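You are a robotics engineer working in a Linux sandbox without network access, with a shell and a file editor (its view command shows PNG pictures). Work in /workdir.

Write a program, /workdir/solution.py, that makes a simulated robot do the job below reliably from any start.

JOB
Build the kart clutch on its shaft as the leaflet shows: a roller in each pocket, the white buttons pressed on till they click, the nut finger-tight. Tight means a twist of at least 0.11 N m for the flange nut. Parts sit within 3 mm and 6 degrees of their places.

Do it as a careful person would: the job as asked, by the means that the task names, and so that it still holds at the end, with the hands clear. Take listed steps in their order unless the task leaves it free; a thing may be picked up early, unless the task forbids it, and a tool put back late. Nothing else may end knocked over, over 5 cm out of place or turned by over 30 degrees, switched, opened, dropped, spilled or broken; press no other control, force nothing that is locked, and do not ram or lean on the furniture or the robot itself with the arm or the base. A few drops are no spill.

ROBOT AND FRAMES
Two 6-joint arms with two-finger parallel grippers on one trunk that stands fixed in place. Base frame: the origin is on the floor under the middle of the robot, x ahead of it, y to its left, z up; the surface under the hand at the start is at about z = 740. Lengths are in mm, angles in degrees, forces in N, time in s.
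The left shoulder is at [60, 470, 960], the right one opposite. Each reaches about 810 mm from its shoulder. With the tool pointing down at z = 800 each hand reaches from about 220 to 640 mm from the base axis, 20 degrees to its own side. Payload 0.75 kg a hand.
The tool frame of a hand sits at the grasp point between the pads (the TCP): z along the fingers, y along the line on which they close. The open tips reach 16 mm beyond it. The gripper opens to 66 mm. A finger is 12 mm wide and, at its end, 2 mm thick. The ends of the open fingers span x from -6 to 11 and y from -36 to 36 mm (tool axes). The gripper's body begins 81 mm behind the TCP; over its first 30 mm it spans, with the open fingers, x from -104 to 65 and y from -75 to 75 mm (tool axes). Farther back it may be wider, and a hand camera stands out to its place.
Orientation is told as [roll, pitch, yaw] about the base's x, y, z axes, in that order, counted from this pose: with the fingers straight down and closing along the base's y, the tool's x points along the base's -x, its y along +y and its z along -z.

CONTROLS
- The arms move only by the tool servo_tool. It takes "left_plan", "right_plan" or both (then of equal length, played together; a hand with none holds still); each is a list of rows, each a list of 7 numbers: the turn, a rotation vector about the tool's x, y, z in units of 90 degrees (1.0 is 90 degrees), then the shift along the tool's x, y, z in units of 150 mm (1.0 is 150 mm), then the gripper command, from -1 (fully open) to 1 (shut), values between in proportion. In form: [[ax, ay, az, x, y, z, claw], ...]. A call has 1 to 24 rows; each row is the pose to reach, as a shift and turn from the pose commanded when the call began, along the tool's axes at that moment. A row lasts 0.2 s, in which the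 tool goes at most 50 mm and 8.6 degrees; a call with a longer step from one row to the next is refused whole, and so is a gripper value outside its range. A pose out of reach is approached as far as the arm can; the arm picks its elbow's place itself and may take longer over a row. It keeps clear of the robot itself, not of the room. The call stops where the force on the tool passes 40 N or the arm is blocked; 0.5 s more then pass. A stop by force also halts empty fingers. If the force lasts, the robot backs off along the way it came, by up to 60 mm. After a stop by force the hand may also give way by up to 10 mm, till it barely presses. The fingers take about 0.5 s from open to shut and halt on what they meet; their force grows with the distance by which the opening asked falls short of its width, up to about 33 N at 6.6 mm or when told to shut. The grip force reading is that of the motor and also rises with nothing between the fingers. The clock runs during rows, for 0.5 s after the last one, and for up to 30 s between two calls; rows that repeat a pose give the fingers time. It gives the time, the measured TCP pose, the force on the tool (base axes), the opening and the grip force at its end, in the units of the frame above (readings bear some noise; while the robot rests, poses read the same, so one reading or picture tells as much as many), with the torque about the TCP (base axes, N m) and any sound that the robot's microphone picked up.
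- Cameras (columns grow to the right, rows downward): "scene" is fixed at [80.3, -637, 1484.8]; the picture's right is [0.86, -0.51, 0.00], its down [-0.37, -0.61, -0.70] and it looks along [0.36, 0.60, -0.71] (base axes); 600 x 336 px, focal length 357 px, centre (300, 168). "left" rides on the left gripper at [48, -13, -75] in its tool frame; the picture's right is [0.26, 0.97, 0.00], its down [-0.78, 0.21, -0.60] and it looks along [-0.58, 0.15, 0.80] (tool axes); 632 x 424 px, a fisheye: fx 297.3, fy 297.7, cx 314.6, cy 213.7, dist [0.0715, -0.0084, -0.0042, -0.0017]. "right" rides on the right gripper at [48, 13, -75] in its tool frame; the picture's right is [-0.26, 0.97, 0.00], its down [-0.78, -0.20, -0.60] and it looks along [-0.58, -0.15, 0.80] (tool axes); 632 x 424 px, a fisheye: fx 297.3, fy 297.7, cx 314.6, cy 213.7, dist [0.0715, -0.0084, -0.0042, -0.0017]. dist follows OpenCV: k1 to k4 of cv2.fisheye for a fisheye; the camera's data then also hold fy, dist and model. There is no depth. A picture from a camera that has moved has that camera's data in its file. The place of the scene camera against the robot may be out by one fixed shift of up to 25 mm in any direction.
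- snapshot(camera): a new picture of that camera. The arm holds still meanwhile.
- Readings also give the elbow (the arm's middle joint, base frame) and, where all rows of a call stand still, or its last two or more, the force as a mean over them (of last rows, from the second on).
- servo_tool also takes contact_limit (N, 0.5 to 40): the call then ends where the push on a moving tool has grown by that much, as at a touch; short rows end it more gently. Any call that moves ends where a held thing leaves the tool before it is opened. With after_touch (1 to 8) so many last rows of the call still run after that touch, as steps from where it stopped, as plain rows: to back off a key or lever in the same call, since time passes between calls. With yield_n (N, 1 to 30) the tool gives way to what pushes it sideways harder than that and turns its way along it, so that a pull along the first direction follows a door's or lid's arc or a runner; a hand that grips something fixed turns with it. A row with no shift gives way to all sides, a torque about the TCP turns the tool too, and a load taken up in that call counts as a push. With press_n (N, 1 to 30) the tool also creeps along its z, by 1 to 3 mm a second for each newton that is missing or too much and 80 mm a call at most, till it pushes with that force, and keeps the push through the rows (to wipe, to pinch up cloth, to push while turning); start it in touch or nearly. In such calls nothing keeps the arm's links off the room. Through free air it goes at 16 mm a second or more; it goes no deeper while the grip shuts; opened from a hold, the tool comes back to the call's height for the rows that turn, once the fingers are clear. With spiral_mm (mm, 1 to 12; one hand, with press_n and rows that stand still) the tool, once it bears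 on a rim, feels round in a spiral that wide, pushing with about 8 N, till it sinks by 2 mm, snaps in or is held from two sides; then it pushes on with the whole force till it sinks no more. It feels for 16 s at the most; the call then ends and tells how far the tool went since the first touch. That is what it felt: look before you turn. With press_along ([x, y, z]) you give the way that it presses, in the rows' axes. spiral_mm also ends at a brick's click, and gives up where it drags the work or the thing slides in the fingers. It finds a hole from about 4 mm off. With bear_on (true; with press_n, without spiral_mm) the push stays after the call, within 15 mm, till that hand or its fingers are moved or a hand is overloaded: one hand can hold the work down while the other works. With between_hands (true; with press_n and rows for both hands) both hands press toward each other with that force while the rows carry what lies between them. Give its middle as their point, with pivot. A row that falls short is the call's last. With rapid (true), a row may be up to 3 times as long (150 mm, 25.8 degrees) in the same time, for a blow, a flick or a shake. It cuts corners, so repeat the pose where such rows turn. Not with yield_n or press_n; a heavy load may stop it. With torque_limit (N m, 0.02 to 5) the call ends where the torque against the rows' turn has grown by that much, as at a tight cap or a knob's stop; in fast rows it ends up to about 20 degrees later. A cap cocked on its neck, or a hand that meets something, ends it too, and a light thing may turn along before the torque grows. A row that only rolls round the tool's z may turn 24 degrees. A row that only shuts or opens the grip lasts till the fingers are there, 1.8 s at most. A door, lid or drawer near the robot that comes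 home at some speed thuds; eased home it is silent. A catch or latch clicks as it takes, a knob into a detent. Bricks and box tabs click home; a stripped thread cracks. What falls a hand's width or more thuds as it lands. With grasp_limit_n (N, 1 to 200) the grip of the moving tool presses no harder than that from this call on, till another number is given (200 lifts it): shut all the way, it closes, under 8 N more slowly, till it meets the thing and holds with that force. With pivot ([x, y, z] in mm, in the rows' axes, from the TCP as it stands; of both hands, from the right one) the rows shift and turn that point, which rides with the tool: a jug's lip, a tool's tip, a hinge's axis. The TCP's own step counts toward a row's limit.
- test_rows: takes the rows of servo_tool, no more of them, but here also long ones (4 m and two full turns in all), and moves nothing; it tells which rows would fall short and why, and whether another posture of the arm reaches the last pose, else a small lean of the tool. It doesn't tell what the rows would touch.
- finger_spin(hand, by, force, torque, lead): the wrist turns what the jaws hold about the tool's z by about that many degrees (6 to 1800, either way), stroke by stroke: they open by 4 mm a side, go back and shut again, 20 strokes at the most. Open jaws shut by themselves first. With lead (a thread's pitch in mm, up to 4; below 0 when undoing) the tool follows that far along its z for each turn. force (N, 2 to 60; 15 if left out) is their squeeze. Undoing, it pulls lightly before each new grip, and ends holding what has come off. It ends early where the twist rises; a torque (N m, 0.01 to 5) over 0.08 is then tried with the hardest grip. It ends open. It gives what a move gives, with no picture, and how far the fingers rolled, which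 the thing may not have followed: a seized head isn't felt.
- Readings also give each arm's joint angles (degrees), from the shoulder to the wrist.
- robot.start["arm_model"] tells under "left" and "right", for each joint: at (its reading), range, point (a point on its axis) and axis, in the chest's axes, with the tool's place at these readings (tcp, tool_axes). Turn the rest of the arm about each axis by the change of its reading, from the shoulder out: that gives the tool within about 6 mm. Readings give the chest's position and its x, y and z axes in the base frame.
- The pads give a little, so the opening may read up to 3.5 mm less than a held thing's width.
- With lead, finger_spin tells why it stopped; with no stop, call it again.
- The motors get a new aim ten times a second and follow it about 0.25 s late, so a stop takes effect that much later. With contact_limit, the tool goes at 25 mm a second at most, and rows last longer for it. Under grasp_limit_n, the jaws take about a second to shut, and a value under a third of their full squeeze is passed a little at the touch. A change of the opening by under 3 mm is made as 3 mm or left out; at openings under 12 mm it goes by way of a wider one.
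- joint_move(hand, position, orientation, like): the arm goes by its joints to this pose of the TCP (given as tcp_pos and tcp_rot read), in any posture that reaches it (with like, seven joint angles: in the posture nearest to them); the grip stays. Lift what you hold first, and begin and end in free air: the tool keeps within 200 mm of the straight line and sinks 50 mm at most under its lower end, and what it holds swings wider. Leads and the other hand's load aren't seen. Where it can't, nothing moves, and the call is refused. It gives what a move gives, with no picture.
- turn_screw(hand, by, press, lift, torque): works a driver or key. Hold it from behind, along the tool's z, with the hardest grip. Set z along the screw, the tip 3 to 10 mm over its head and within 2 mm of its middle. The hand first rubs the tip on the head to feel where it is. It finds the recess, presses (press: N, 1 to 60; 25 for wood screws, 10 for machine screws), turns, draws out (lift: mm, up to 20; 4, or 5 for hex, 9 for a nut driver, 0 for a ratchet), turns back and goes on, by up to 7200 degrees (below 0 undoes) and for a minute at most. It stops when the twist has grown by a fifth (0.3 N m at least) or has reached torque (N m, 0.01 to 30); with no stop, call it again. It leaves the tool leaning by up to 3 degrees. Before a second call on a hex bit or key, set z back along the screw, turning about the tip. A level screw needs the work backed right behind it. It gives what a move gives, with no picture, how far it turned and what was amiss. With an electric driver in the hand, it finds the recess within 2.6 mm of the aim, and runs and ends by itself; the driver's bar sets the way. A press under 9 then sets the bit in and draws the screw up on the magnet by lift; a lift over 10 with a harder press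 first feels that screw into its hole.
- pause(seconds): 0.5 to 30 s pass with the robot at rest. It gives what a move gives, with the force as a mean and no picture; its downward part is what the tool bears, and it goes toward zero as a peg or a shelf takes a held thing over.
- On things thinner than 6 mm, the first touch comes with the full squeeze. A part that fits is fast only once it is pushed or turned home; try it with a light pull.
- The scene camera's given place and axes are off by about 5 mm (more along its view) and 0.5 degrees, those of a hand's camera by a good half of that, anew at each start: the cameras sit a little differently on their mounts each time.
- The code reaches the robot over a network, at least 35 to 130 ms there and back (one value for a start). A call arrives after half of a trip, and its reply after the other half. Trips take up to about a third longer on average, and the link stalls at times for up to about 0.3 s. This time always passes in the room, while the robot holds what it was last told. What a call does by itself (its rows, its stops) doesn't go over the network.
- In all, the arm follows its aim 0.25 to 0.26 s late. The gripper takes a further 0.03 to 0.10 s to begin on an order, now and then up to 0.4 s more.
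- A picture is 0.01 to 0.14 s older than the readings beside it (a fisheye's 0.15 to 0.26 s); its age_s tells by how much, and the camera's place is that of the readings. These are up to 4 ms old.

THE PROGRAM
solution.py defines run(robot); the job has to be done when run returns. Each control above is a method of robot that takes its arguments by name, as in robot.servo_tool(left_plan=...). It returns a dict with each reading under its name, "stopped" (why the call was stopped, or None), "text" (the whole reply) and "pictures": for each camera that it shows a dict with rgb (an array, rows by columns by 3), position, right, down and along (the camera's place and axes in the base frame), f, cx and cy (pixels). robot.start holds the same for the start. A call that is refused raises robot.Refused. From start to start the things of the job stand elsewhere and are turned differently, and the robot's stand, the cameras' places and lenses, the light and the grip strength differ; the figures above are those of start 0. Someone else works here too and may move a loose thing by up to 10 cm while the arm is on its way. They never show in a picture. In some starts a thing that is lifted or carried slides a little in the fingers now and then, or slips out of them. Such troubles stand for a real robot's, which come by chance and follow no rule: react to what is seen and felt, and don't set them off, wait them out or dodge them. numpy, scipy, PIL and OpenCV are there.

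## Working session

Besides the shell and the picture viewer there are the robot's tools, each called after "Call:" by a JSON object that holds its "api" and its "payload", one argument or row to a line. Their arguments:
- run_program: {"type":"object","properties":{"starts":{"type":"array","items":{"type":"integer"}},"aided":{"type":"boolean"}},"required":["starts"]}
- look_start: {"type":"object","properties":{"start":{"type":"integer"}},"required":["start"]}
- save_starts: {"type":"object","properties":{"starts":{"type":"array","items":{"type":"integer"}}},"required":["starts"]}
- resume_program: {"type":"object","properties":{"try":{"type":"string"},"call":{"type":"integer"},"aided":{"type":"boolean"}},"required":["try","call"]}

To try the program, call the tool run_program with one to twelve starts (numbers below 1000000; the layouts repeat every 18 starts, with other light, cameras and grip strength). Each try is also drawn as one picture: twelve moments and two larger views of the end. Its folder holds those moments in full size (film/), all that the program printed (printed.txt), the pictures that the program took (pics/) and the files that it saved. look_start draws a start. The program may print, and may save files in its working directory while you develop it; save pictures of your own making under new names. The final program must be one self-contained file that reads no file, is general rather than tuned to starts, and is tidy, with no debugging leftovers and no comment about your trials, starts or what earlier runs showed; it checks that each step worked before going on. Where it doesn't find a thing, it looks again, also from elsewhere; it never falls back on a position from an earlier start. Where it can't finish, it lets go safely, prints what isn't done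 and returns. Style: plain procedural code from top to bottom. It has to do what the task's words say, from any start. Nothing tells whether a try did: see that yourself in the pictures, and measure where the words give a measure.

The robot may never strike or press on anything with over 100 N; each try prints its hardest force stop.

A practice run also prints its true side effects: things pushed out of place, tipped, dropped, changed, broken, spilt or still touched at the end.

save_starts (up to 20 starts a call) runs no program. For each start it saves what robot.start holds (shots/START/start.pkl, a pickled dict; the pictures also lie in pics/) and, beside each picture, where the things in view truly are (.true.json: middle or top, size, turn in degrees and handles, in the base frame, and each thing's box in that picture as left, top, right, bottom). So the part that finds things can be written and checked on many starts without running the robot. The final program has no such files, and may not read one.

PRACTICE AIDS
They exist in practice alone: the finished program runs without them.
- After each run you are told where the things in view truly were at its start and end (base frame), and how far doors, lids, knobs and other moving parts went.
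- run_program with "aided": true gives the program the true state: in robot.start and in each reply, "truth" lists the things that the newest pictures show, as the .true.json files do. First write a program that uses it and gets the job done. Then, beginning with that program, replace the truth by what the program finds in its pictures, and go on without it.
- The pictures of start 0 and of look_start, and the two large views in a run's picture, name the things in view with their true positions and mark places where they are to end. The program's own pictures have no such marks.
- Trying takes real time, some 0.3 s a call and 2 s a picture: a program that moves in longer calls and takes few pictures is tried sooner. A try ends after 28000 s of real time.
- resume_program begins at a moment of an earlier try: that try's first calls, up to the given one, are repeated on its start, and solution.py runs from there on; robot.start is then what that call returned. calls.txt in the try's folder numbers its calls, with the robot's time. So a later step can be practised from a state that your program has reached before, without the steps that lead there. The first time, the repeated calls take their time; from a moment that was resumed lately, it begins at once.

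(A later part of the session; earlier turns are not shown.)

```bash
cd /workdir; for s in 227 245 263; do echo "--- $s"; awk '/== fixed sheave/{exit} /snug|== button|sight button|bring|down \[|gripped|SETBACK|in hand|put down|spot button|hole/' runs/036_start$s/dbg.txt | sed 's/  */ /g' | awk '!($2=="snug" && $NF<-1.2)' | cut -c1-120 | sed -n '4,60p'; done
```

```text
--- 227
60 spot button [ 207.9 -269. 746.5] 90.00 0.93 0.13
60 spot button [206.6 -70. 746.5] 90.00 0.70 0.19
60 spot button [ 208. -543. 746.5] 90.00 0.61 0.11
65 bring 0 [ 0.6 -0.5 -0.2]
66 down [ 0.4 -0.3 0.7] [-0.8 -1.5 1.7]
67 gripped 30.60
69 in hand [-0.1 -0. 0. ] 0.61
75 bring 2 [-0.7 0.7 -0.2]
109 snug right [-3.4 -8.5 54.3 18.6] -0.67
109 snug right [ -1. -18.9 51.7 29.5] 1.04
109 == button right 7.57 shift 48/51 101/51
113 hole 1.19 0.46 0.38
113 sight button [0.4 0.2 0. ] 0.91 90.00 0.46 1.00
115 bring 1 [-1. 0.3 -3. ]
118 down [-1.3 0.3 -1.6] [-3. -2.2 3.8]
119 gripped 0.00
120 SETBACK the grip on the button missed
124 snug right [-4. -7.9 53.9 18.8] -0.57
124 snug right [ -1.5 -18.3 51.6 29.6] 1.20
124 == button right 7.47 shift 47/51 101/51
127 hole 1.05 0.45 0.38
127 sight button [-0.3 5.4 0. ] 3.02 90.00 0.45 1.00
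127 snug right [ -6.4 -21. 50.4 29.8] 0.07
127 == button right 8.07 shift 48/50 69/50
130 hole 1.08 0.46 0.36
130 sight button [-0.3 0.2 0. ] 0.54 90.00 0.46 1.00
132 bring 1 [-0.8 0.3 -1.4]
133 down [-0.8 0.6 -0.8] [-1.4 -0.8 2.6]
134 gripped 0.00
135 SETBACK the grip on the button missed
139 snug right [ -5.7 -20. 51.1 29.9] -0.03
139 == button right 8.17 shift 48/51 69/51
142 SETBACK the button is not where it was
155 spot button [635.4 -2.2 746.5] 90.00 0.91 0.33
155 spot button [623.2 16.9 746.5] 90.00 0.83 0.21
155 spot button [508.5 89. 746.5] 90.00 0.62 0.11
155 spot button [708.7 76.8 746.5] 90.00 0.52 0.16
--- 245
60 spot button [ 208.5 -272.5 746.5] 90.00 0.67 0.12
60 spot button [206.4 -71.8 746.5] 90.00 0.62 0.19
60 spot button [654.1 317. 746.5] 90.00 0.62 0.24
66 bring 1 [-1. 0.5 1. ]
67 down [-0.9 1.1 -0.3] [-0.3 -0.8 1.7]
68 gripped 30.30
70 in hand [ 0.9 -0.1 0. ] 0.62
75 bring 1 [ 0.1 -0.4 0.6]
90 snug right [-3.7 -7.4 54.3 19.4] -1.08
90 snug right [ -1.1 -17.4 51.8 29.6] 0.76
90 == button right 7.75 shift 48/51 102/51
93 hole 0.94 0.43 0.31
93 sight button [1.3 1.9 0. ] 2.33 90.00 0.43 1.00
93 snug right [-6.1 -9.3 54.3 18.4] -0.72
93 snug right [ -3.7 -20.1 51.6 29.7] 1.09
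93 == button right 7.54 shift 47/51 69/51
96 hole 1.04 0.42 0.37
96 sight button [-0.3 0. 0. ] 0.76 90.00 0.42 0.98
97 bring 0 [-0.1 0.9 0.4]
100 down [-1.8 -0.8 -2.9] [-0.8 -0.9 3. ]
101 gripped 0.00
102 SETBACK the grip on the button missed
106 snug right [ -6.1 -10.4 54.9 19.6] -0.79
106 snug right [ -3.4 -20.6 51.7 29.5] 0.93
106 == button right 7.63 shift 48/51 69/51
109 hole 0.88 0.43 0.38
109 sight button [ 1.4 13.1 0. ] 29.06 90.00 0.43 0.98
109 == button right 10.15 shift -69/-24 -17/-24
113 hole None 0.57 0.52
113 sight button [-4.4 -4.5 0. ] 3.60 90.00 0.57 1.00
113 == button right 10.56 shift -68/-23 137/-23
116 hole None 0.58 0.47
116 sight button [-0.1 -0.6 0. ] 2.38 90.00 0.58 1.00
121 bring 4 [-1.1 0.1 0.2]
124 down [-4.1 -0.5 -8.5] [-5.9 -3. 3.5]
124 SETBACK the fingers met something over the button
128 == button right 10.47 shift -69/-24 133/-24
131 hole None 0.59 0.47
131 sight button [1. 1.1 0. ] 3.20 90.00 0.59 1.00
131 == button right 10.22 shift -77/-26 3/-26
134 hole None 0.62 0.48
134 sight button [-0.2 0. 0. ] 0.11 90.00 0.62 1.00
135 bring 0 [-0.1 0.9 -0.2]
138 down [-3.9 -0.8 -6.4] [1.7 1.2 3.5]
138 SETBACK the fingers met something over the button
142 == button right 10.20 shift -77/-27 2/-27
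145 hole None 0.59 0.53
145 sight button [2. 2. 0.] 3.47 90.00 0.59 1.00
145 == button right 10.21 shift -74/-27 1/-27
148 hole None 0.53 0.51
148 sight button [-0.3 0.5 0. ] 0.34 90.00 0.53 1.00
150 bring 1 [-0. 1. 0.1]
153 down [-4.3 0.3 -5.4] [-0.5 -0.5 2.8]
153 SETBACK the fingers met something over the button
157 == button right 10.30 shift -74/-28 2/-28
160 hole None 0.61 0.52
160 sight button [3.2 1.2 0. ] 0.90 90.00 0.61 1.00
--- 263
60 spot button [ 207.9 -273.6 746.5] 90.00 0.87 0.12
60 spot button [ 207. -547. 746.5] 90.00 0.62 0.13
60 spot button [207. -71.7 746.5] 90.00 0.60 0.16
64 SETBACK the spacer is not where it was
83 bring 1 [ 0.1 -0.4 -1.6]
86 down [-0.6 -1. -0.3] [0.5 0.6 1.4]
87 gripped 30.40
89 in hand [ 0.5 -0. 0. ] 0.65
90 SETBACK the spacer slipped out of the fingers
109 bring 1 [ 0.2 0.1 -0.9]
112 down [-0.5 -0.8 -1.3] [-1.2 -1.6 1.4]
113 gripped 30.00
115 in hand [ 2.2 -0.1 0. ] 0.62
120 bring 1 [0.4 0.5 2.2]
136 snug right [-3.6 -9.4 54.5 18.6] -0.68
136 snug right [ -1.2 -20. 51.7 29.6] 1.00
136 == button right 7.60 shift 47/51 69/51
140 hole 0.91 0.46 0.41
140 sight button [2. 2.9 0. ] 0.28 90.00 0.46 1.00
140 snug right [ -5.3 -20. 51.5 29.5] 1.38
140 == button right 7.34 shift 47/51 70/51
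143 hole 1.09 0.49 0.39
143 sight button [-1.8 -3. 0. ] 2.52 90.00 0.49 1.00
143 snug right [ -4.8 -20.9 46.2 31. ] 0.79
143 == button right 7.50 shift 44/46 99/46
146 hole 1.16 0.53 0.43
146 sight button [2. 1.6 0. ] 0.29 90.00 0.53 1.00
146 snug right [ -4.5 -17.2 51.3 29.2] 1.60
146 == button right 7.20 shift 47/51 102/51
149 hole 0.97 0.46 0.39
149 sight button [-1.5 -0.4 0. ] 2.44 90.00 0.46 0.97
150 bring 0 [-0.6 0.1 0.1]
151 down [ 0. 0.1 -0.3] [-4.2 -2.2 2.4]
152 gripped 10.90
154 in hand [2. 0.1 0. ] 0.09
158 put down [-0.1 0.2 0.5]
```

```bash
cd /workdir; ls; wc -l src/*
```

```text
__pycache__
build.sh
dev
final.sh
final_034.py
pics
runs
shots
solution.py
src
src_026
src_028
src_030
src_031
src_034
src_036
start0
     7 src/00_head.py
   143 src/10_geometry.py
   107 src/20_camera.py
    39 src/25_hand.py
    94 src/30_calibration.py
   137 src/40_edges.py
   171 src/50_motion.py
    47 src/55_survey.py
   266 src/60_find.py
   308 src/65_plan.py
   374 src/70_handling.py
   108 src/80_rings.py
   198 src/85_pockets.py
   117 src/90_run.py
  2116 total
```

```bash
cd /workdir; cat src/00_head* src/65_plan*
```

```text
"""Builds the kart clutch on its shaft as the leaflet shows.

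The hand cameras first survey the bench: its wood grain calibrates the arms, and the parts are
found by their colours and outlines. Then, in the leaflet's order, each part is measured from
close by, taken, fitted and checked. After a setback the hands are cleared, what went missing is
looked for, and the step is tried again. Lengths are in mm, angles in degrees, forces in N.
"""
# ---------------------------------------------------------------- room for the hand

# The large parts as stacks of discs: (radius, top).
DISCS = {'fixed sheave': [(52, 6), (30, 12), (12, 58)], 'sliding sheave': [(52, 20), (16.5, 32)],
         'ramp plate': [(50, 4), (15, 16)]}
SHAFT_TOP = 126.0


def raise_disc(heights, centre, radius, top):
    mask = np.zeros(heights.shape, np.uint8)
    cell = (np.asarray(centre[:2]) - BENCH_LOW) / MAP_STEP * 8
    cv2.circle(mask, (int(cell[1]), int(cell[0])), int(radius / MAP_STEP * 8), 1, -1, shift=3)
    np.maximum(heights, np.float32(top) * mask, out=heights)


def map_ground():
    """Heights of what stays put: bench, robot, leaflet, jig and shaft."""
    grid = level_grid(BENCH_LOW, BENCH_HIGH, TABLE, MAP_STEP)
    depth = cv2.distanceTransform(WORK['leaflet'], cv2.DIST_L2, 3) * MAP_STEP
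    heights = np.minimum(TABLE + (10 + 2 * depth) * (depth > 0), TABLE + 270).astype(np.float32)
    heights[(np.abs(grid - WORK['axis'])[..., :2] <= JIG_SIZE / 2).all(2)] = TABLE + JIG_HEIGHT
    for bolt in lattice((-BOLT[0], BOLT[0]), (-BOLT[1], BOLT[1]), (0,)):
        raise_disc(heights, WORK['axis'] + bolt, 8, TABLE + 22)
    heights[grid[..., 0] < ROBOT_FRONT] = TABLE + 95
    sides = grid[WORK['free'], 1]
    heights[(grid[..., 1] < sides.min() - 50) | (grid[..., 1] > sides.max() + 50)] = TABLE + 200
    raise_disc(heights, WORK['axis'], 22, TABLE + 30)
    raise_disc(heights, WORK['axis'], 8.5, TABLE + SHAFT_TOP)
    WORK['ground'] = heights


def on_shaft(thing):
    return thing['kind'] in STAGES and gap(thing['position'], WORK['axis']) < 20


def post_places(sheave, z):
    return [sheave['position'] + sheave['turn'] @ (POST_RADIUS * heading(angle) + z * UP) for angle in POSTS]


def height_maps(without=None, built=False):
    """How high things stand over the bench: closely for the fingers, widely for the rest of the hand."""
    heights = WORK['ground'].copy()
    if built:
        raise_disc(heights, WORK['axis'], 56, TABLE + 118)
    for place in [(a + b) / 2 for a in WORK['rests'] for b in WORK['rests'] if gap(a, b) < 110]:
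        raise_disc(heights, place, 26, TABLE + 12)
    for thing in THINGS:
        kind, position = thing['kind'], thing['position']
        if kind == 'sliding sheave' and all(thing is not held for held in HELD.values()):
            for post in post_places(thing, 33.5):
                raise_disc(heights, post, 2.5, post[2])
        if thing is without or thing['lost']:
            continue
        for radius, top in DISCS.get(kind, []):
            raise_disc(heights, position, radius, position[2] + top)
        if kind not in DISCS:
            long = kind == 'button' and is_lying(thing['turn'])
            raise_disc(heights, middle_of(thing), KINDS[kind][1] + 4 * long, top_of(thing) + 4 * long)
    return heights, cv2.dilate(heights, disc(5))


def room_under(heights, points):
    """The least height of each set of points over a height map."""
    cells = np.clip(((points[..., :2] - BENCH_LOW) / MAP_STEP + 0.5).astype(int), 0, np.array(heights.shape) - 1)
    return (points[..., 2] - heights[cells[..., 0], cells[..., 1]]).min(-1)


def both_fingers(width):
    return np.vstack([finger_points(width, side) for side in (-1, 1)])


def pose_costs(hand, positions, turns, widths, rise, maps):
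    """How awkward tool poses are, entered from `rise` above; infinite where they can't be taken."""
    costs = 2 * (1 + turns[:, 2, 2] + sum(strain(rough_joints(hand, positions + h * UP, turns)) for h in (0, rise)))
    able = np.isfinite(costs)
    room = room_under(maps[1], positions[able, None] + HAND_BODY @ turns[able].transpose(0, 2, 1))
    costs[able] += np.where(room > 5, np.maximum((22 - room) / 17, 0) ** 2, np.inf)
    able = np.isfinite(costs)
    fingers = both_fingers(0) + widths[able, None, None] * (both_fingers(1) - both_fingers(0))
    points = positions[able, None] + fingers @ turns[able].transpose(0, 2, 1)
    costs[able] += np.where(room_under(maps[0], points) > -1.5, 0, np.inf) + 0.4 * (room_under(maps[1], points) < -1.5)
    costs[able] += 2 * ((points[..., 0] < ROBOT_FRONT + 14) & (points[..., 2] > TABLE + 38)).any(1)
    sight_line = np.linspace(FINGER_TIP, mount(hand)[0], 9)[2:6] @ turns[able].transpose(0, 2, 1)
    costs[able] += 1.5 * (room_under(maps[1], positions[able, None] + sight_line) < 13 - rise)
    for tried_hand, position, turn in WORK['failed']:
        alike = (np.linalg.norm(positions - position, axis=1) < 20) & ((turns * turn).sum((1, 2)) > 2.9)
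        costs += 1.5 * alike * (tried_hand == hand)
    return costs


# ---------------------------------------------------------------- choosing grips
# A grip is the tool's place and axes in the part's own axes, the width between the pads, and a risk.

# width between the pads, and how high over the part's foot the finger tips end
UPRIGHT_GRIP = {'spacer': (32, 2), 'fixed sheave': (24, 34), 'idler': (34, 3), 'sliding sheave': (33, 23.5),
                'ramp plate': (29.5, 4.5), 'washer': (32, 0), 'nut': (18, 6)}
LEANS = (-35, -25, -10, 0, 10, 20, 28, 35, 40, 45, 50)
SLACK = 7.0
HUB_GAP = 5.5  # how much deeper the nearly shut fingers get between the sliding sheave's hub and its pockets


def grip_at(thing, point, facing, lean, width, risk=0.0, tilt=0.0):
    """The grip whose fingers' lowest corner is level with a point and whose pads close over it."""
    turn = rot(tilt * heading(facing)) @ tool_turn(facing, lean)
    aside = 5 * np.clip(lean / 55, -1, 1)
    lift = (5 - abs(aside)) * abs(np.sin(np.radians(lean))) + (width + SLACK) / 2 * abs(np.sin(np.radians(tilt)))
    aside -= FINGER_TIP[0] * (thing['kind'] == 'nut')
    position = point + lift * UP - turn @ (FINGER_TIP + [aside, 0, 0])
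    return {'place': (position - thing['position']) @ thing['turn'], 'turn': thing['turn'].T @ turn,
            'width': width, 'risk': risk}


def final_grips(thing):
    """The grips on a part, as it lies, that serve to fit it."""
    kind, middle, axis = thing['kind'], thing['position'], thing['turn'][:, 2]
    if kind == 'roller':
        return [grip_at(thing, middle - 1.5 * UP, azimuth(axis) + turn, lean, 13)
                for turn in (90, 270) for lean in LEANS]
    if kind == 'button':
        return [grip_at(thing, middle + 3 * axis - 5 * UP, azimuth(-axis), lean, 13) for lean in LEANS if lean > 30]
    (width, height), yaw = UPRIGHT_GRIP[kind], azimuth(thing['turn'][:, 0])
    turns, most = (range(30, 360, 60), 20) if kind == 'nut' else (range(0, 360, 15), 90)
    return [grip_at(thing, middle + height * UP, yaw + turn, lean, width)
            for turn in turns for lean in LEANS if abs(lean) <= most]


def other_grips(thing):
    """Further grips, good enough to carry a part to a better place."""
    kind, middle, axis = thing['kind'], thing['position'], thing['turn'][:, 2]
    if kind == 'nut':
        return [grip_at(thing, middle + 5 * UP, azimuth(thing['turn'][:, 0]) + turn, lean,
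                        *((18, 0.7) if turn % 60 == 30 else (21, 1.5))) for turn in range(0, 360, 10) for lean in LEANS]
    if kind == 'button':
        return [grip_at(thing, middle + shift * axis - 5 * UP, azimuth(axis) + turn, lean,
                        round(np.abs(heading(turn)) @ [13, 21, 0]),
                        0.7 + abs(heading(2 * turn)[1]) + abs(shift) / 6 + abs(tilt) / 12, tilt)
                for turn in range(0, 360, 10) for lean in LEANS for tilt in (-12, 0, 12)
                for shift in ((-5, 0, 5) if abs(wrap(turn, 180)) <= 30 else (0,))]
    return []


def tool_for(grip, position, turn):
    """The tool's pose when a part in this grip has that pose."""
    return position + turn @ grip['place'], turn @ grip['turn']


def grip_costs(grips, poses, rise, maps):
    """Costs by hand, pose of the part and grip."""
    positions, turns = (np.array(values) for values in zip(*poses))
    places = positions[:, None] + np.array([grip['place'] for grip in grips]) @ turns.transpose(0, 2, 1)
    tools = turns[:, None] @ np.array([grip['turn'] for grip in grips])
    widths = np.tile([grip['width'] + SLACK for grip in grips], len(poses))
    batches = np.array_split(np.arange(len(widths)), 1 + len(widths) // 1500)
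    costs = [pose_costs(hand, places.reshape(-1, 3)[batch], tools.reshape(-1, 3, 3)[batch], widths[batch], rise, maps)
             for hand in HANDS for batch in batches]
    return np.hstack(costs).reshape(2, len(poses), len(grips))


def twist_costs(grips, poses, angle, maps):
    """Costs by hand, pose and grip of turning a part by an angle about the vertical."""
    return np.max([grip_costs(grips, [(position, rot_z(part) @ turn) for position, turn in poses], 0, maps)
                   for part in np.linspace(0, angle, int(np.ceil(abs(angle) / 15)) + 1)], axis=0)


def seat_costs(thing, grips, seats, maps):
    """Costs by hand, seat and grip of fitting a part."""
    if thing['kind'] in ROLLING:
        heights = maps[0].copy()
        raise_disc(heights, WORK['axis'], 14, TABLE + SHAFT_TOP + 3)
        return grip_costs(grips, seats, 25, (heights, maps[1]))
    costs = grip_costs(grips, seats, TABLE + SHAFT_TOP + 12 - seats[0][0][2], maps)
    if thing['kind'] == 'nut':
        costs += twist_costs(grips, seats, -60, maps) + [25 * (1 + grip['turn'][2, 2]) for grip in grips]
    return costs


def resting(thing, place=(0, 0), yaw=0):
    """The part as it would rest on the bench at a place, in the usual way."""
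    turn = rot_z(yaw) @ rot_y(TILTS.get(thing['kind'], [0])[0])
    return dict(thing, position=rest_pose(thing['kind'], at_height(place, TABLE), turn)[0], turn=turn)


def free_places(thing, maps):
    """Places of the bench with room to put a part down and take it again."""
    bare = (maps[0] <= TABLE) & WORK['free']
    room = cv2.distanceTransform(bare.astype(np.uint8), cv2.DIST_L2, 3) * MAP_STEP
    places = level_grid(BENCH_LOW, BENCH_HIGH, TABLE, MAP_STEP)[::20, ::20]
    wanted = max(KINDS[thing['kind']][1] + 18, 42)
    return places[(room[::20, ::20] > wanted) & (places[..., 0] > 250) & (places[..., 0] < 560)
                  & (np.abs(places[..., 1]) < 380)]


def taking_costs(thing, grips, maps):
    return grip_costs(grips, [(thing['position'], thing['turn'])], 25, maps) + [grip['risk'] for grip in grips]


def snug_grip(hand, button, facing, tilts, heights):
    """The slanted grip on a lying button that keeps farthest from the joints' ends, the jig and the ground."""
    middle, axis = button['position'], button['turn'][:, 2]
    rail = lattice(np.linspace(-22, 22, 7), np.linspace(-75, 75, 21), np.linspace(-102, -76, 4))
    shell = np.vstack([HAND_BODY, rail, both_fingers(19)])
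    ground = np.where(heights == TABLE + JIG_HEIGHT, TABLE, heights)

    def grip_for(shift, askew, lean, tilt):
        point = middle + shift * axis - (13 + SLACK) / 2 * abs(np.sin(np.radians(tilt))) * UP
        return dict(grip_at(button, point, facing + askew, lean, 13, 2.0, tilt), width=11, snug=True)

    def leeway(values):
        position, turn = tool_for(grip_for(*values), middle, button['turn'])
        q, points = joints_for(hand, position, turn), position + shell @ turn.T
        offsets = np.abs(points - WORK['axis'])
        from_shaft = np.maximum(np.linalg.norm(offsets[:, :2], axis=1) - 8.5, offsets[:, 2] - SHAFT_TOP).min()
        from_jig = (offsets - [*JIG_SIZE / 2, JIG_HEIGHT]).max(1).min()
        spare = 1 + np.minimum(q - JOINT_LOW, JOINT_HIGH - q).min()
        return min(3 * spare, 15 * spare + 10, from_shaft, from_jig + 1, room_under(ground, points) + 1)

    best = differential_evolution(lambda values: -leeway(values), [(-7.5, 7.5), (-22, 22), (-35, 55), tilts],
                                  seed=0, maxiter=60, popsize=15, polish=False)
    dbg('snug', hand, best.x, -best.fun)
    return grip_for(*best.x), -best.fun


def snug_grips(button, maps):
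    """Grips and their costs for a button that lies where no ordinary grip has room."""
    hand, facing = nearer_hand(button['position']), azimuth(button['turn'][:, 2])
    grips, leeways = zip(*(snug_grip(hand, button, facing + side, tilts, maps[0])
                           for side in (0, 180) for tilts in ((-34, -20), (-20, 20), (20, 34))))
    costs = np.full((2, 1, len(grips)), np.inf)
    costs[HANDS.index(hand), 0] = [8 - leeway if leeway > -5 else np.inf for leeway in leeways]
    return grips, costs


def best_plan(costs, grips, goals, move):
    hand, goal, grip = np.unravel_index(costs.argmin(), costs.shape)
    return {'cost': costs.min(), 'hand': HANDS[hand], 'grip': grips[grip], 'goal': goals[goal], 'move': move}


def plan_direct(thing, seats):
    """The cheapest way to bring a part straight to one of its seats."""
    maps, grips = height_maps(thing), final_grips(thing)
    return best_plan(taking_costs(thing, grips, maps) + seat_costs(thing, grips, seats, maps), grips, seats, 'fit')


def bench_stops(thing, turn, maps):
    """Poses in which a part could be put down on the bench, tilted as in this turn."""
    poses = [rest_pose(thing['kind'], np.zeros(3), rot_z(yaw) @ turn) for yaw in range(0, 360, 30)]
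    places = list(free_places(thing, maps)) or [at_height(thing['position'], TABLE)]
    return [(place + position, stop_turn) for place in places for position, stop_turn in poses]


def plan_detour(thing, seats):
    """The cheapest way to bring a part to a place on the bench from which it can go to a seat."""
    maps, later, grips = height_maps(thing), height_maps(thing, built=True), final_grips(thing) + other_grips(thing)
    take = taking_costs(thing, grips, maps)
    if thing['kind'] == 'button' and np.isinf(take.min()):
        grips, take = snug_grips(thing, maps)
    best = np.argsort(take.min((0, 1)))[:40]
    grips, take = [grips[k] for k in best], take[..., best]
    stops = bench_stops(thing, resting(thing)['turn'], maps)
    again = final_grips(resting(thing))
    again = again[::1 if len(again) < 50 else 5]
    onward = grip_costs(again, stops, 25, later) + seat_costs(thing, again, seats, maps).min(1, keepdims=True)
    leave = grip_costs(grips, [(place + 8 * UP * ('snug' in grips[0]), turn) for place, turn in stops], 25, maps)
    costs = 0.6 * (take + leave) + onward.min((0, 2))[:, None] + 1.5
    return best_plan(costs, grips, stops, 'shift')


def plan_tipping(thing, wanted):
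    """The cheapest way to tip a part toward a wanted tilt and put it down again."""
    kind, turn, maps = thing['kind'], thing['turn'], height_maps(thing)
    facings = azimuth(turn[:, 2]) + np.array([0, 180]) if is_lying(turn) else range(0, 360, 30)
    grips = [grip_at(thing, middle_of(thing) - 3 * UP, facing, lean, 2 * KINDS[kind][1], 0.5)
             for facing in facings for lean in range(-45, 56, 10)]
    take, plans = taking_costs(thing, grips, maps), []
    for k in np.argsort(take.min((0, 1)))[:80]:
        for angle in (-90, -70, -56, 56, 70, 90):
            tipped = turn @ rot(angle * grips[k]['turn'][:, 1])
            if abs(tilt_of(tipped) - wanted) < abs(tilt_of(turn) - wanted) - 45:
                stops = bench_stops(thing, tipped, maps)
                costs = take[..., k, None] + grip_costs(grips[k:k + 1], stops, 25, maps) + (90 - abs(angle)) / 25
                plans.append(best_plan(costs, grips[k:k + 1], stops, 'shift'))
    return min(plans, key=lambda plan: plan['cost'])


def plan_twist(thing, angle):
    """The cheapest way to turn a fitted part about the shaft by an angle."""
    maps, grips, poses = height_maps(thing), final_grips(thing), [(thing['position'], thing['turn'])]
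    costs = taking_costs(thing, grips, maps) + twist_costs(grips, poses, angle, maps)
    return best_plan(costs, grips, [(thing['position'], rot_z(angle) @ thing['turn'])], 'twist')


def plan_move(thing, seats, detour=False):
    """The next move for a part: straight to a seat, to a better place, or back onto its usual side."""
    if tumbled(thing):
        return plan_tipping(thing, TILTS[thing['kind']][0])
    plans = [] if detour else [plan_direct(thing, seats)]
    if detour or plans[0]['cost'] >= 3:
        plans.append(plan_detour(thing, seats))
    return min(plans, key=lambda plan: plan['cost'])


def in_shadow(thing):
    """Whether the finished clutch would make a part much harder to take."""
    grips = final_grips(thing) + other_grips(thing)
    now, later = (taking_costs(thing, grips, height_maps(thing, built)).min() for built in (False, True))
    return later > now + 1 or np.isinf(later)
```

```bash
cd /workdir; cat src/70_handling*
```

```text
# ---------------------------------------------------------------- getting about

MASS = {'spacer': 0.04, 'fixed sheave': 0.35, 'idler': 0.04, 'sliding sheave': 0.3, 'ramp plate': 0.2}


def held_pose(hand):
    """Position and axes of the part in a hand."""
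    (tip, tool), grip = pose(hand), HELD[hand]['grip']
    turn = tool @ grip['turn'].T
    return tip - turn @ grip['place'], turn


def in_tool(hand, points=np.zeros(3)):
    """Points of the held part in the tool frame."""
    grip = HELD[hand]['grip']
    return (points - grip['place']) @ grip['turn']


def room_at(hand, q, heights):
    """How high the hand and what it holds are over a height map."""
    points = [HAND_BODY, both_fingers(ARM[hand]['width'])]
    points += [in_tool(hand, hull_of(HELD[hand]['kind']))] if HELD[hand] else []
    tip, tool = true_tool(hand, q)
    return room_under(heights, tip + np.vstack(points) @ tool.T)


def raised(hand, q, by):
    """Joint readings with the finger tips straight higher; the tool tilts where the arm is too short."""
    tip, tool = true_tool(hand, q)
    upper = joints_for(hand, tip + by * UP, tool)
    if not strain(upper) < strain(q) + 0.15 or not np.isfinite(strain(upper)):
        upper = nudged(hand, q, FINGER_TIP, by * UP, joints=(0, 1, 2))
    return np.clip(upper, JOINT_LOW, JOINT_HIGH)


def withdraw(robot, hand):
    """Go straight up until the hand and what it holds are over everything near."""
    heights, path = cv2.dilate(height_maps(HELD[hand])[1], disc(8)), [ARM[hand]['q']]
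    while room_at(hand, path[-1], heights) < 8 and len(path) < 16:
        path.append(raised(hand, path[-1], 8))
    follow(robot, hand, path[1:], 0.25, False)


def travel(robot, hand, goal):
    """Go to these joint readings over whatever stands between, and over loose parts wherever they may be."""
    if np.abs(ARM[OTHER[hand]]['q'] - PARK[OTHER[hand]]).max() > 8 and goal is not PARK[hand]:
        travel(robot, OTHER[hand], PARK[OTHER[hand]])
    if ARM[hand]['astray']:
        reset_aim(robot, hand)
    tallest = max([KINDS[kind][2] for kind in KINDS if not fitted(kind)], default=0)
    heights = np.maximum(height_maps(HELD[hand])[1], TABLE + tallest - 6)
    out, back = [ARM[hand]['q']], [goal]
    for _ in range(30):
        rooms = [room_at(hand, q, heights) for q in np.linspace(out[-1], back[-1], 24)]
        if min(rooms) > 14:
            break
        lower = min(out, back, key=lambda path: true_tool(hand, path[-1])[0][2])
        lower = out if rooms[0] <= 14 else back if rooms[-1] <= 14 else lower
        lower.append(raised(hand, lower[-1], 16))
    follow(robot, hand, out[1:] + back[::-1])


def look_at(robot, hand, target, distance, slant):
    """A picture of a point from this far, about `slant` degrees off the vertical."""
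    turns = np.array([tool_turn(facing, lean) for facing in range(0, 360, 15) for lean in range(-20, 55, 10)])
    place = mount(hand)[0]
    ray = unit(FINGER_TIP + [14, 0, 0] - place)
    positions = target - turns @ (place + distance * ray)
    costs = pose_costs(hand, positions, turns, np.full(len(turns), 66), 0, height_maps())
    costs += ((np.degrees(np.arccos(-turns[:, 2] @ ray)) - slant) / 12) ** 2
    costs += np.abs(rough_joints(hand, positions, turns) - ARM[hand]['q']).max(1) / 150
    if not np.isfinite(costs.min()):
        raise RuntimeError('the %s hand has no place to look from' % hand)
    ARM[hand]['claw'] = -1.0
    travel(robot, hand, joints_for(hand, positions[costs.argmin()], turns[costs.argmin()]))
    return look(robot, hand)


def nearer_hand(point):
    return min(HANDS, key=lambda hand: gap(point, SHOULDER[hand]))


def off_by(hand, point, goal):
    tip, tool = pose(hand)
    return goal - tip - tool @ point


def bring(robot, hand, point, goal, level, upright=1.5):
    """Nudge a point of the tool through free air until it is within these distances of a goal."""
    for k in range(7):
        error = off_by(hand, point, goal)
        if np.hypot(error[0], error[1]) < level + 0.1 * k and abs(error[2]) < upright:
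            break
        if k and bearing(hand) > 10:
            raise RuntimeError('the %s hand bears on something' % hand)
        tip, tool = pose(hand)
        if np.linalg.norm(error) > 4:
            q = joints_for(hand, tip + error, tool)
        else:
            q = nudged(hand, ARM[hand]['q'], point, error, joints=(3, 4, 5))
            if abs(true_tool(hand, q)[0][2] - tip[2] - error[2]) > 0.7 * upright:
                q = nudged(hand, ARM[hand]['q'], point, error)
        follow(robot, hand, [q])
    dbg('bring', k, off_by(hand, point, goal))
    if gap(off_by(hand, point, goal), (0, 0)) > 3.5:
        raise RuntimeError('the %s hand is held off its place' % hand)


def slide(robot, hand, point, goal, turn=None):
    """Move a point of the tool slowly along a straight line, the tool keeping near a turn."""
    tool, error = pose(hand)[1], off_by(hand, point, goal)
    turn = tool if turn is None else turn
    if np.linalg.norm(error) < 14 and np.linalg.norm(rotvec(turn @ tool.T)) < 2:
        path = [nudged(hand, ARM[hand]['q'], point, error)]
    else:
        path = [joints_for(hand, goal - share * error - turn @ point, turn) for share in (0.75, 0.5, 0.25, 0)]
    return follow(robot, hand, path, 0.1, False)


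def arc(hand, point, centre, turn, angle):
    """Joint readings that turn the tool about the vertical from a turn on, a point of it staying at a centre."""
    turns = [rot_z(part) @ turn for part in np.linspace(0, angle, int(abs(angle) / 10) + 2)[1:]]
    return np.array([joints_for(hand, centre - turn @ point, turn) for turn in turns])


# ---------------------------------------------------------------- taking and leaving parts

def viewpoint(hand, position, turn, maps):
    """Joint readings a little back from a tool pose, and an opening, with which the camera sees what it would grip."""
    places = np.array([position - back * turn[:, 2] + up * UP for back, up in ((32, 14), (20, 24), (0, 32), (0, 25))])
    for width in (50, 30):
        costs = pose_costs(hand, places, np.array([turn] * 4), np.full(4, width + 6), 0, maps) + [0, 0.5, 1, 3]
        if np.isfinite(costs.min()):
            return joints_for(hand, places[costs.argmin()], turn), width
    return joints_for(hand, places[-1], turn), 30


def tell_ends(view, button, position, turn):
    """Fit a lying button both ways round, and tell its open end from its cap."""
    ends = sorted([turn, turn @ rot_x(180)], key=lambda turn: (view['eye'] - position) @ turn[:, 2])
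    fits = [fit_pose([view], 'button', position, turn, 3 * LEVEL, [15 * UP], tinted=True) for turn in ends]
    fits = [fit_pose([view], 'button', position, turn, 0.6 * LEVEL) for position, turn, _ in fits]
    depth = hole_depth(view, *fits[0][:2])
    dbg('  hole', depth, fits[0][2], fits[1][2])
    trust, button['trust'] = button.get('trust', 0.01), 0.04
    if depth is None or 0.1 < depth < 0.5:
        return max(fits, key=lambda fit: fit[2] + trust * fit[1][:, 2] @ button['turn'][:, 2])
    return fits[int(depth < 0.3)]


def sight(view, thing, leeway):
    """Measure a part in a close picture; tells whether it lies within some mm of where it was thought to."""
    kind, place, stray = thing['kind'], thing['position'], thing.pop('stray', False) or tumbled(thing)
    yaws = {'button': (0, 90, 180, 270), 'roller': (0, 90), 'sliding sheave': (0, 60), 'ramp plate': (0, 60)}
    poses = [(place, rot_z(yaw) @ thing['turn']) for yaw in ([0] if tumbled(thing) else yaws.get(kind, [0]))]
    others = [(position, turn) for position, turn in postures(kind, middle_of(thing), True)
              if stray and (abs(tilt_of(turn) - tilt_of(thing['turn'])) > 45 or abs(position[2] - place[2]) > 4)]
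    fits = [fit_pose([view], kind, position, turn, (16 if stray or is_lying(turn) else 8) * LEVEL,
                     twists_for(kind, turn, 48 if is_lying(turn) else 32), tinted=kind in ROLLING)
            for position, turn in poses + others]
    position, turn, support = fits[np.argmax([fit[2] * (1.1 if k < len(poses) else 1) for k, fit in enumerate(fits)])]
    if support < 0.35 and gap(place, WORK['axis']) < 6:
        position, _, support = fit_pose([view], kind, place, turn, [*4 * LEVEL, 3 * UP], 22 * LEVEL, 0.02)
    dbg('  fits', np.round([100 * fit[2] for fit in fits]))
    if support < (0.15 if kind in ROLLING else 0.3) or likeness(view, kind, position, turn) < 0.05:
        dbg('sight failed', kind, position - place, support, likeness(view, kind, position, turn))
        thing.update(lost=not thing['fitted'])
        WORK['mistaken'] += [] if 'grip' in thing else [place]
        raise RuntimeError('the %s is not where it was' % kind)
    if kind == 'button' and is_lying(turn):
        position, turn, support = tell_ends(view, thing, position, turn)
    shifted, turned = np.linalg.norm(position - place), np.linalg.norm(rotvec(turn @ thing['turn'].T))
    dbg('sight', kind, position - place, turned, tilt_of(turn), support, likeness(view, kind, position, turn))
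    leeway += min(thing.get('unsteady', 0) ** 2 / 4, 12)
    steady = shifted < leeway and turned < 6 + leeway
    thing.update(position=position, turn=turn, unsteady=0 if steady else thing.get('unsteady', 0) + 1)
    return steady


def note_grip(view, position, turn):
    """Keep how the part lies in the hand that took this picture."""
    thing = HELD[view['hand']]
    thing['grip'] = dict(thing['grip'], place=(view['tip'] - position) @ turn, turn=turn.T @ view['tool'])


def reach(robot, hand, thing, grip):
    """Bring the open fingers down on a part; tells whether it lay so that this grip could be taken."""
    q, width = viewpoint(hand, *tool_for(grip, thing['position'], thing['turn']), height_maps(thing))
    ARM[hand]['claw'] = 1 - width / 33
    travel(robot, hand, q)
    if not sight(look(robot, hand), thing, 1.3 if 'snug' in grip else 6):
        return False
    position, turn = tool_for(grip, thing['position'], thing['turn'])
    tips = position + turn @ FINGER_TIP
    above = max(top_of(thing) + 6 - tips[2], 10) * UP
    ARM[hand]['claw'] = 1 - (grip['width'] + SLACK + 1) / 33
    follow(robot, hand, [joints_for(hand, position + above, turn)], 0.3)
    bring(robot, hand, FINGER_TIP, tips + above, 1.2, 4)
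    for _ in range(3):
        if abs(off_by(hand, FINGER_TIP, tips)[2]) > 0.9:
            slide(robot, hand, FINGER_TIP, tips)
    dbg('down', off_by(hand, FINGER_TIP, tips), ARM[hand]['force'])
    if off_by(hand, FINGER_TIP, tips)[2] < -4.5:
        raise RuntimeError('the fingers met something over the %s' % thing['kind'])
    return True


def shift_fingers(robot, hand, width, rise):
    """Move the fingers up or down along a part of this width, barely open."""
    set_grip(robot, hand, width + 3.5)
    slide(robot, hand, FINGER_TIP, rise * UP - off_by(hand, FINGER_TIP, np.zeros(3)))


def take(robot, hand, thing, grip):
    """Shut the fingers on a part, and measure how it lies in them."""
    if thing['kind'] == 'sliding sheave' and not thing['fitted']:
        shift_fingers(robot, hand, grip['width'], -HUB_GAP)
        dbg('deeper', -off_by(hand, FINGER_TIP, thing['position']), ARM[hand]['force'], ARM[hand]['width'])
    width = set_grip(robot, hand, 0)
    dbg('gripped', width)
    if not -5 < width - grip['width'] < 2.5 and (not grip['risk'] or width < 8):
        set_grip(robot, hand, max(width, grip['width']) + SLACK)
        thing['stray'] = gap(thing['position'], WORK['axis']) > 25
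        raise RuntimeError('the grip on the %s missed' % thing['kind'])
    view = look(robot, hand)
    across = unit(at_height(view['tool'][:, 1], 0))
    middle = thing['position'] + across * ((view['tip'] + view['tool'] @ FINGER_TIP - thing['position']) @ across)
    position, turn, _ = fit_pose([view], thing['kind'], middle, thing['turn'], [0.7 * across, 4 * np.cross(UP, across)],
                                 twists_for(thing['kind'], thing['turn'], 10), 0.04, thing['kind'] in ROLLING)
    dbg('in hand', (position - middle) @ np.array([np.cross(across, UP), across, UP]).T, _)
    HELD[hand], LOAD[hand], thing['grip'] = thing, MASS.get(thing['kind'], 0.0), grip
    note_grip(view, position, turn)


def check_grip(view):
    """Measure again how the part lies in the hand; tells whether it has stayed as it was."""
    hand = view['hand']
    (position, turn), (x, y, z), kind = held_pose(hand), view['tool'].T, HELD[hand]['kind']
    doubt = [2 * x, y, 3.5 * z] if kind in ROLLING else [0.7 * x, 0.7 * y]
    fits = [fit_pose([view], kind, position, turn, shifts, twists, 0.03, kind == 'roller')
            for shifts, twists in ((doubt, []), ([7 * x, y, 7 * z], []), ([7 * x, y, 7 * z], [16 * y]))]
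    best = np.argmax([fit[2] for fit in fits] / np.array([1, 1.25, 1.6 if kind in ROLLING else 1.35]))
    dbg('regrip', best, (fits[0][0] - position) @ view['tool'], (fits[best][0] - position) @ view['tool'], rotvec(fits[2][1] @ turn.T) @ y, np.round([100 * fit[2] for fit in fits]))
    found = fits[best][2] > (0.15 if kind == 'roller' else 0.3)
    if found:
        note_grip(view, *fits[best][:2])
    if not found or best and kind in ('nut', 'button'):
        raise RuntimeError('the %s has shifted too far in the fingers' % kind)
    return best == 0


def without_held(view):
    position, turn = held_pose(view['hand'])
    return masked(view, position + hull_of(HELD[view['hand']]['kind']) @ turn.T)


def hover(robot, hand, position, turn):
    """Carry the held part to a pose in the air; gives a picture in which its place in the hand is known."""
    travel(robot, hand, joints_for(hand, *tool_for(HELD[hand]['grip'], position, turn)))
    for _ in range(3):
        view = look(robot, hand)
        if check_grip(view):
            break
        q = joints_for(hand, *tool_for(HELD[hand]['grip'], position, turn))
        if not np.isfinite(strain(q)):
            raise RuntimeError('the %s has turned too far in the fingers' % HELD[hand]['kind'])
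        follow(robot, hand, [q], 0.2)
    return view


def feel_round(robot, hand, point, radius):
    """Circle with a light push, so that a part finds its way past the edge it rests on."""
    q = ARM[hand]['q']
    path = [nudged(hand, q, point, radius * heading(angle) - 3 * UP, radius * heading(2 * angle)[1])
            for angle in range(0, 450, 45)]
    follow(robot, hand, path + [nudged(hand, q, point, -3 * UP)], 0.08, False)


def work_down(robot, hand, point, goal, edges, leeway):
    """Lower a point of the held part past edges at these heights over a goal; gives the height that is left."""
    turn, radii, stalls, lifts = pose(hand)[1], [3, 4, 5, 6], 0, 0
    for _ in range(60):
        left = -off_by(hand, point, goal)[2]
        if left < 1:
            break
        step = np.clip(min([left - edge for edge in edges if edge < left + 3] + [left]) + 2, 5.5, 13)
        slide(robot, hand, point, goal + max(left - step, -2) * UP, turn)
        error = off_by(hand, point, goal)
        dbg('sink', left, step, error, ARM[hand]['force'])
        stalls = stalls + 1 if left + error[2] < 1.5 else 0
        if stalls <= (0 if bearing(hand) > 3.5 else 2) and bearing(hand) < 14:
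            continue
        if -error[2] < leeway or not radii:
            break
        stalls = 0
        if lifts < 3 and gap(error, (0, 0)) > 1.6 and any(abs(error[2] + edge) < 2.5 for edge in edges):
            lifts += 1
            slide(robot, hand, point, goal + (6 - error[2]) * UP, turn)
            bring(robot, hand, point, goal + (4 - error[2]) * UP, 0.8, 2)
            continue
        feel_round(robot, hand, point, radii.pop(0))
        dbg('felt', off_by(hand, point, goal), ARM[hand]['force'])
        if off_by(hand, point, goal)[2] - error[2] > 1.8:
            goal = goal - 0.7 * at_height(off_by(hand, point, goal), 0)
    return -off_by(hand, point, goal)[2]


def let_go(robot, hand):
    """Open the fingers round the held part and lift them clear."""
    thing = HELD[hand]
    rest(robot, hand)
    thing['position'], thing['turn'] = held_pose(hand)
    LOAD[hand], HELD[hand], width = 0.0, None, ARM[hand]['width']
    if thing['kind'] == 'sliding sheave' and not thing['fitted']:
        shift_fingers(robot, hand, width, HUB_GAP + 1)
        dbg('shallower', -off_by(hand, FINGER_TIP, thing['position']), ARM[hand]['force'], ARM[hand]['width'])
    set_grip(robot, hand, width + SLACK + 2)
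    withdraw(robot, hand)


def put_down(robot, hand, position, turn):
    """Set the held part on the bench."""
    thing = HELD[hand]
    kind, stray = thing['kind'], tumbled(thing)
    travel(robot, hand, joints_for(hand, *tool_for(thing['grip'], position + 18 * UP, turn)))
    work_down(robot, hand, in_tool(hand), position - 0.5 * UP, [], 25)
    dbg('put down', off_by(hand, in_tool(hand), position))
    let_go(robot, hand)
    tilt = min(TILTS.get(kind, [0]), key=lambda tilt: abs(tilt - tilt_of(thing['turn'])))
    yaw = azimuth(thing['turn'][:, 2] if tilt % 180 else thing['turn'][:, 0])
    position, turn = rest_pose(kind, at_height(middle_of(thing), TABLE), rot_z(yaw) @ rot_y(tilt))
    thing.update(position=position, turn=turn, stray=stray)


def free_hands(robot):
    """After a setback: lift both hands clear, and put down what they hold."""
    for hand in HANDS:
        rest(robot, hand)
        if HELD[hand] and (HELD[hand]['fitted'] or HELD[hand].get('started')):
            let_go(robot, hand)
        withdraw(robot, hand)
        if HELD[hand]:
            thing, maps = HELD[hand], height_maps(HELD[hand])
            stops = bench_stops(thing, (thing if tumbled(thing) else resting(thing))['turn'], maps)
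            costs = grip_costs([thing['grip']], stops, 25, maps)[HANDS.index(hand), :, 0]
            put_down(robot, hand, *stops[costs.argmin()])


def without_clutch(views):
    built = WORK['axis'] + np.vstack([circle(52, z)[:, 0] for z in (40, 110)])
    return [masked(view, built) for view in views] if fitted('fixed sheave') else views


def seek(robot, kind):
    """Look for parts that went missing: round where they were, then over the whole bench."""
    places = [thing['position'] for thing in THINGS if thing['lost']]
    THINGS[:] = [thing for thing in THINGS if not thing['lost']]
    for place in places:
        targets = [at_height(place, TABLE) + 50 * heading(angle) for angle in (0, 120, 240)]
        views = [look_at(robot, nearer_hand(place), target, 300, 15) for target in targets]
        find_parts(without_clutch(views), place, stray=True)
    for swing in (7, -6, 0):
        if loose(kind):
            break
        for hand in HANDS:
            travel(robot, hand, PARK[hand])
        views = without_clutch(survey(robot, swing))
        WORK['mistaken'] = WORK['mistaken'] if swing else []
        THINGS[:] = [thing for thing in THINGS if thing['fitted']]
        find_parts(views, stray=True)
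    if not loose(kind):
        raise LookupError('no %s is to be seen' % kind)
```

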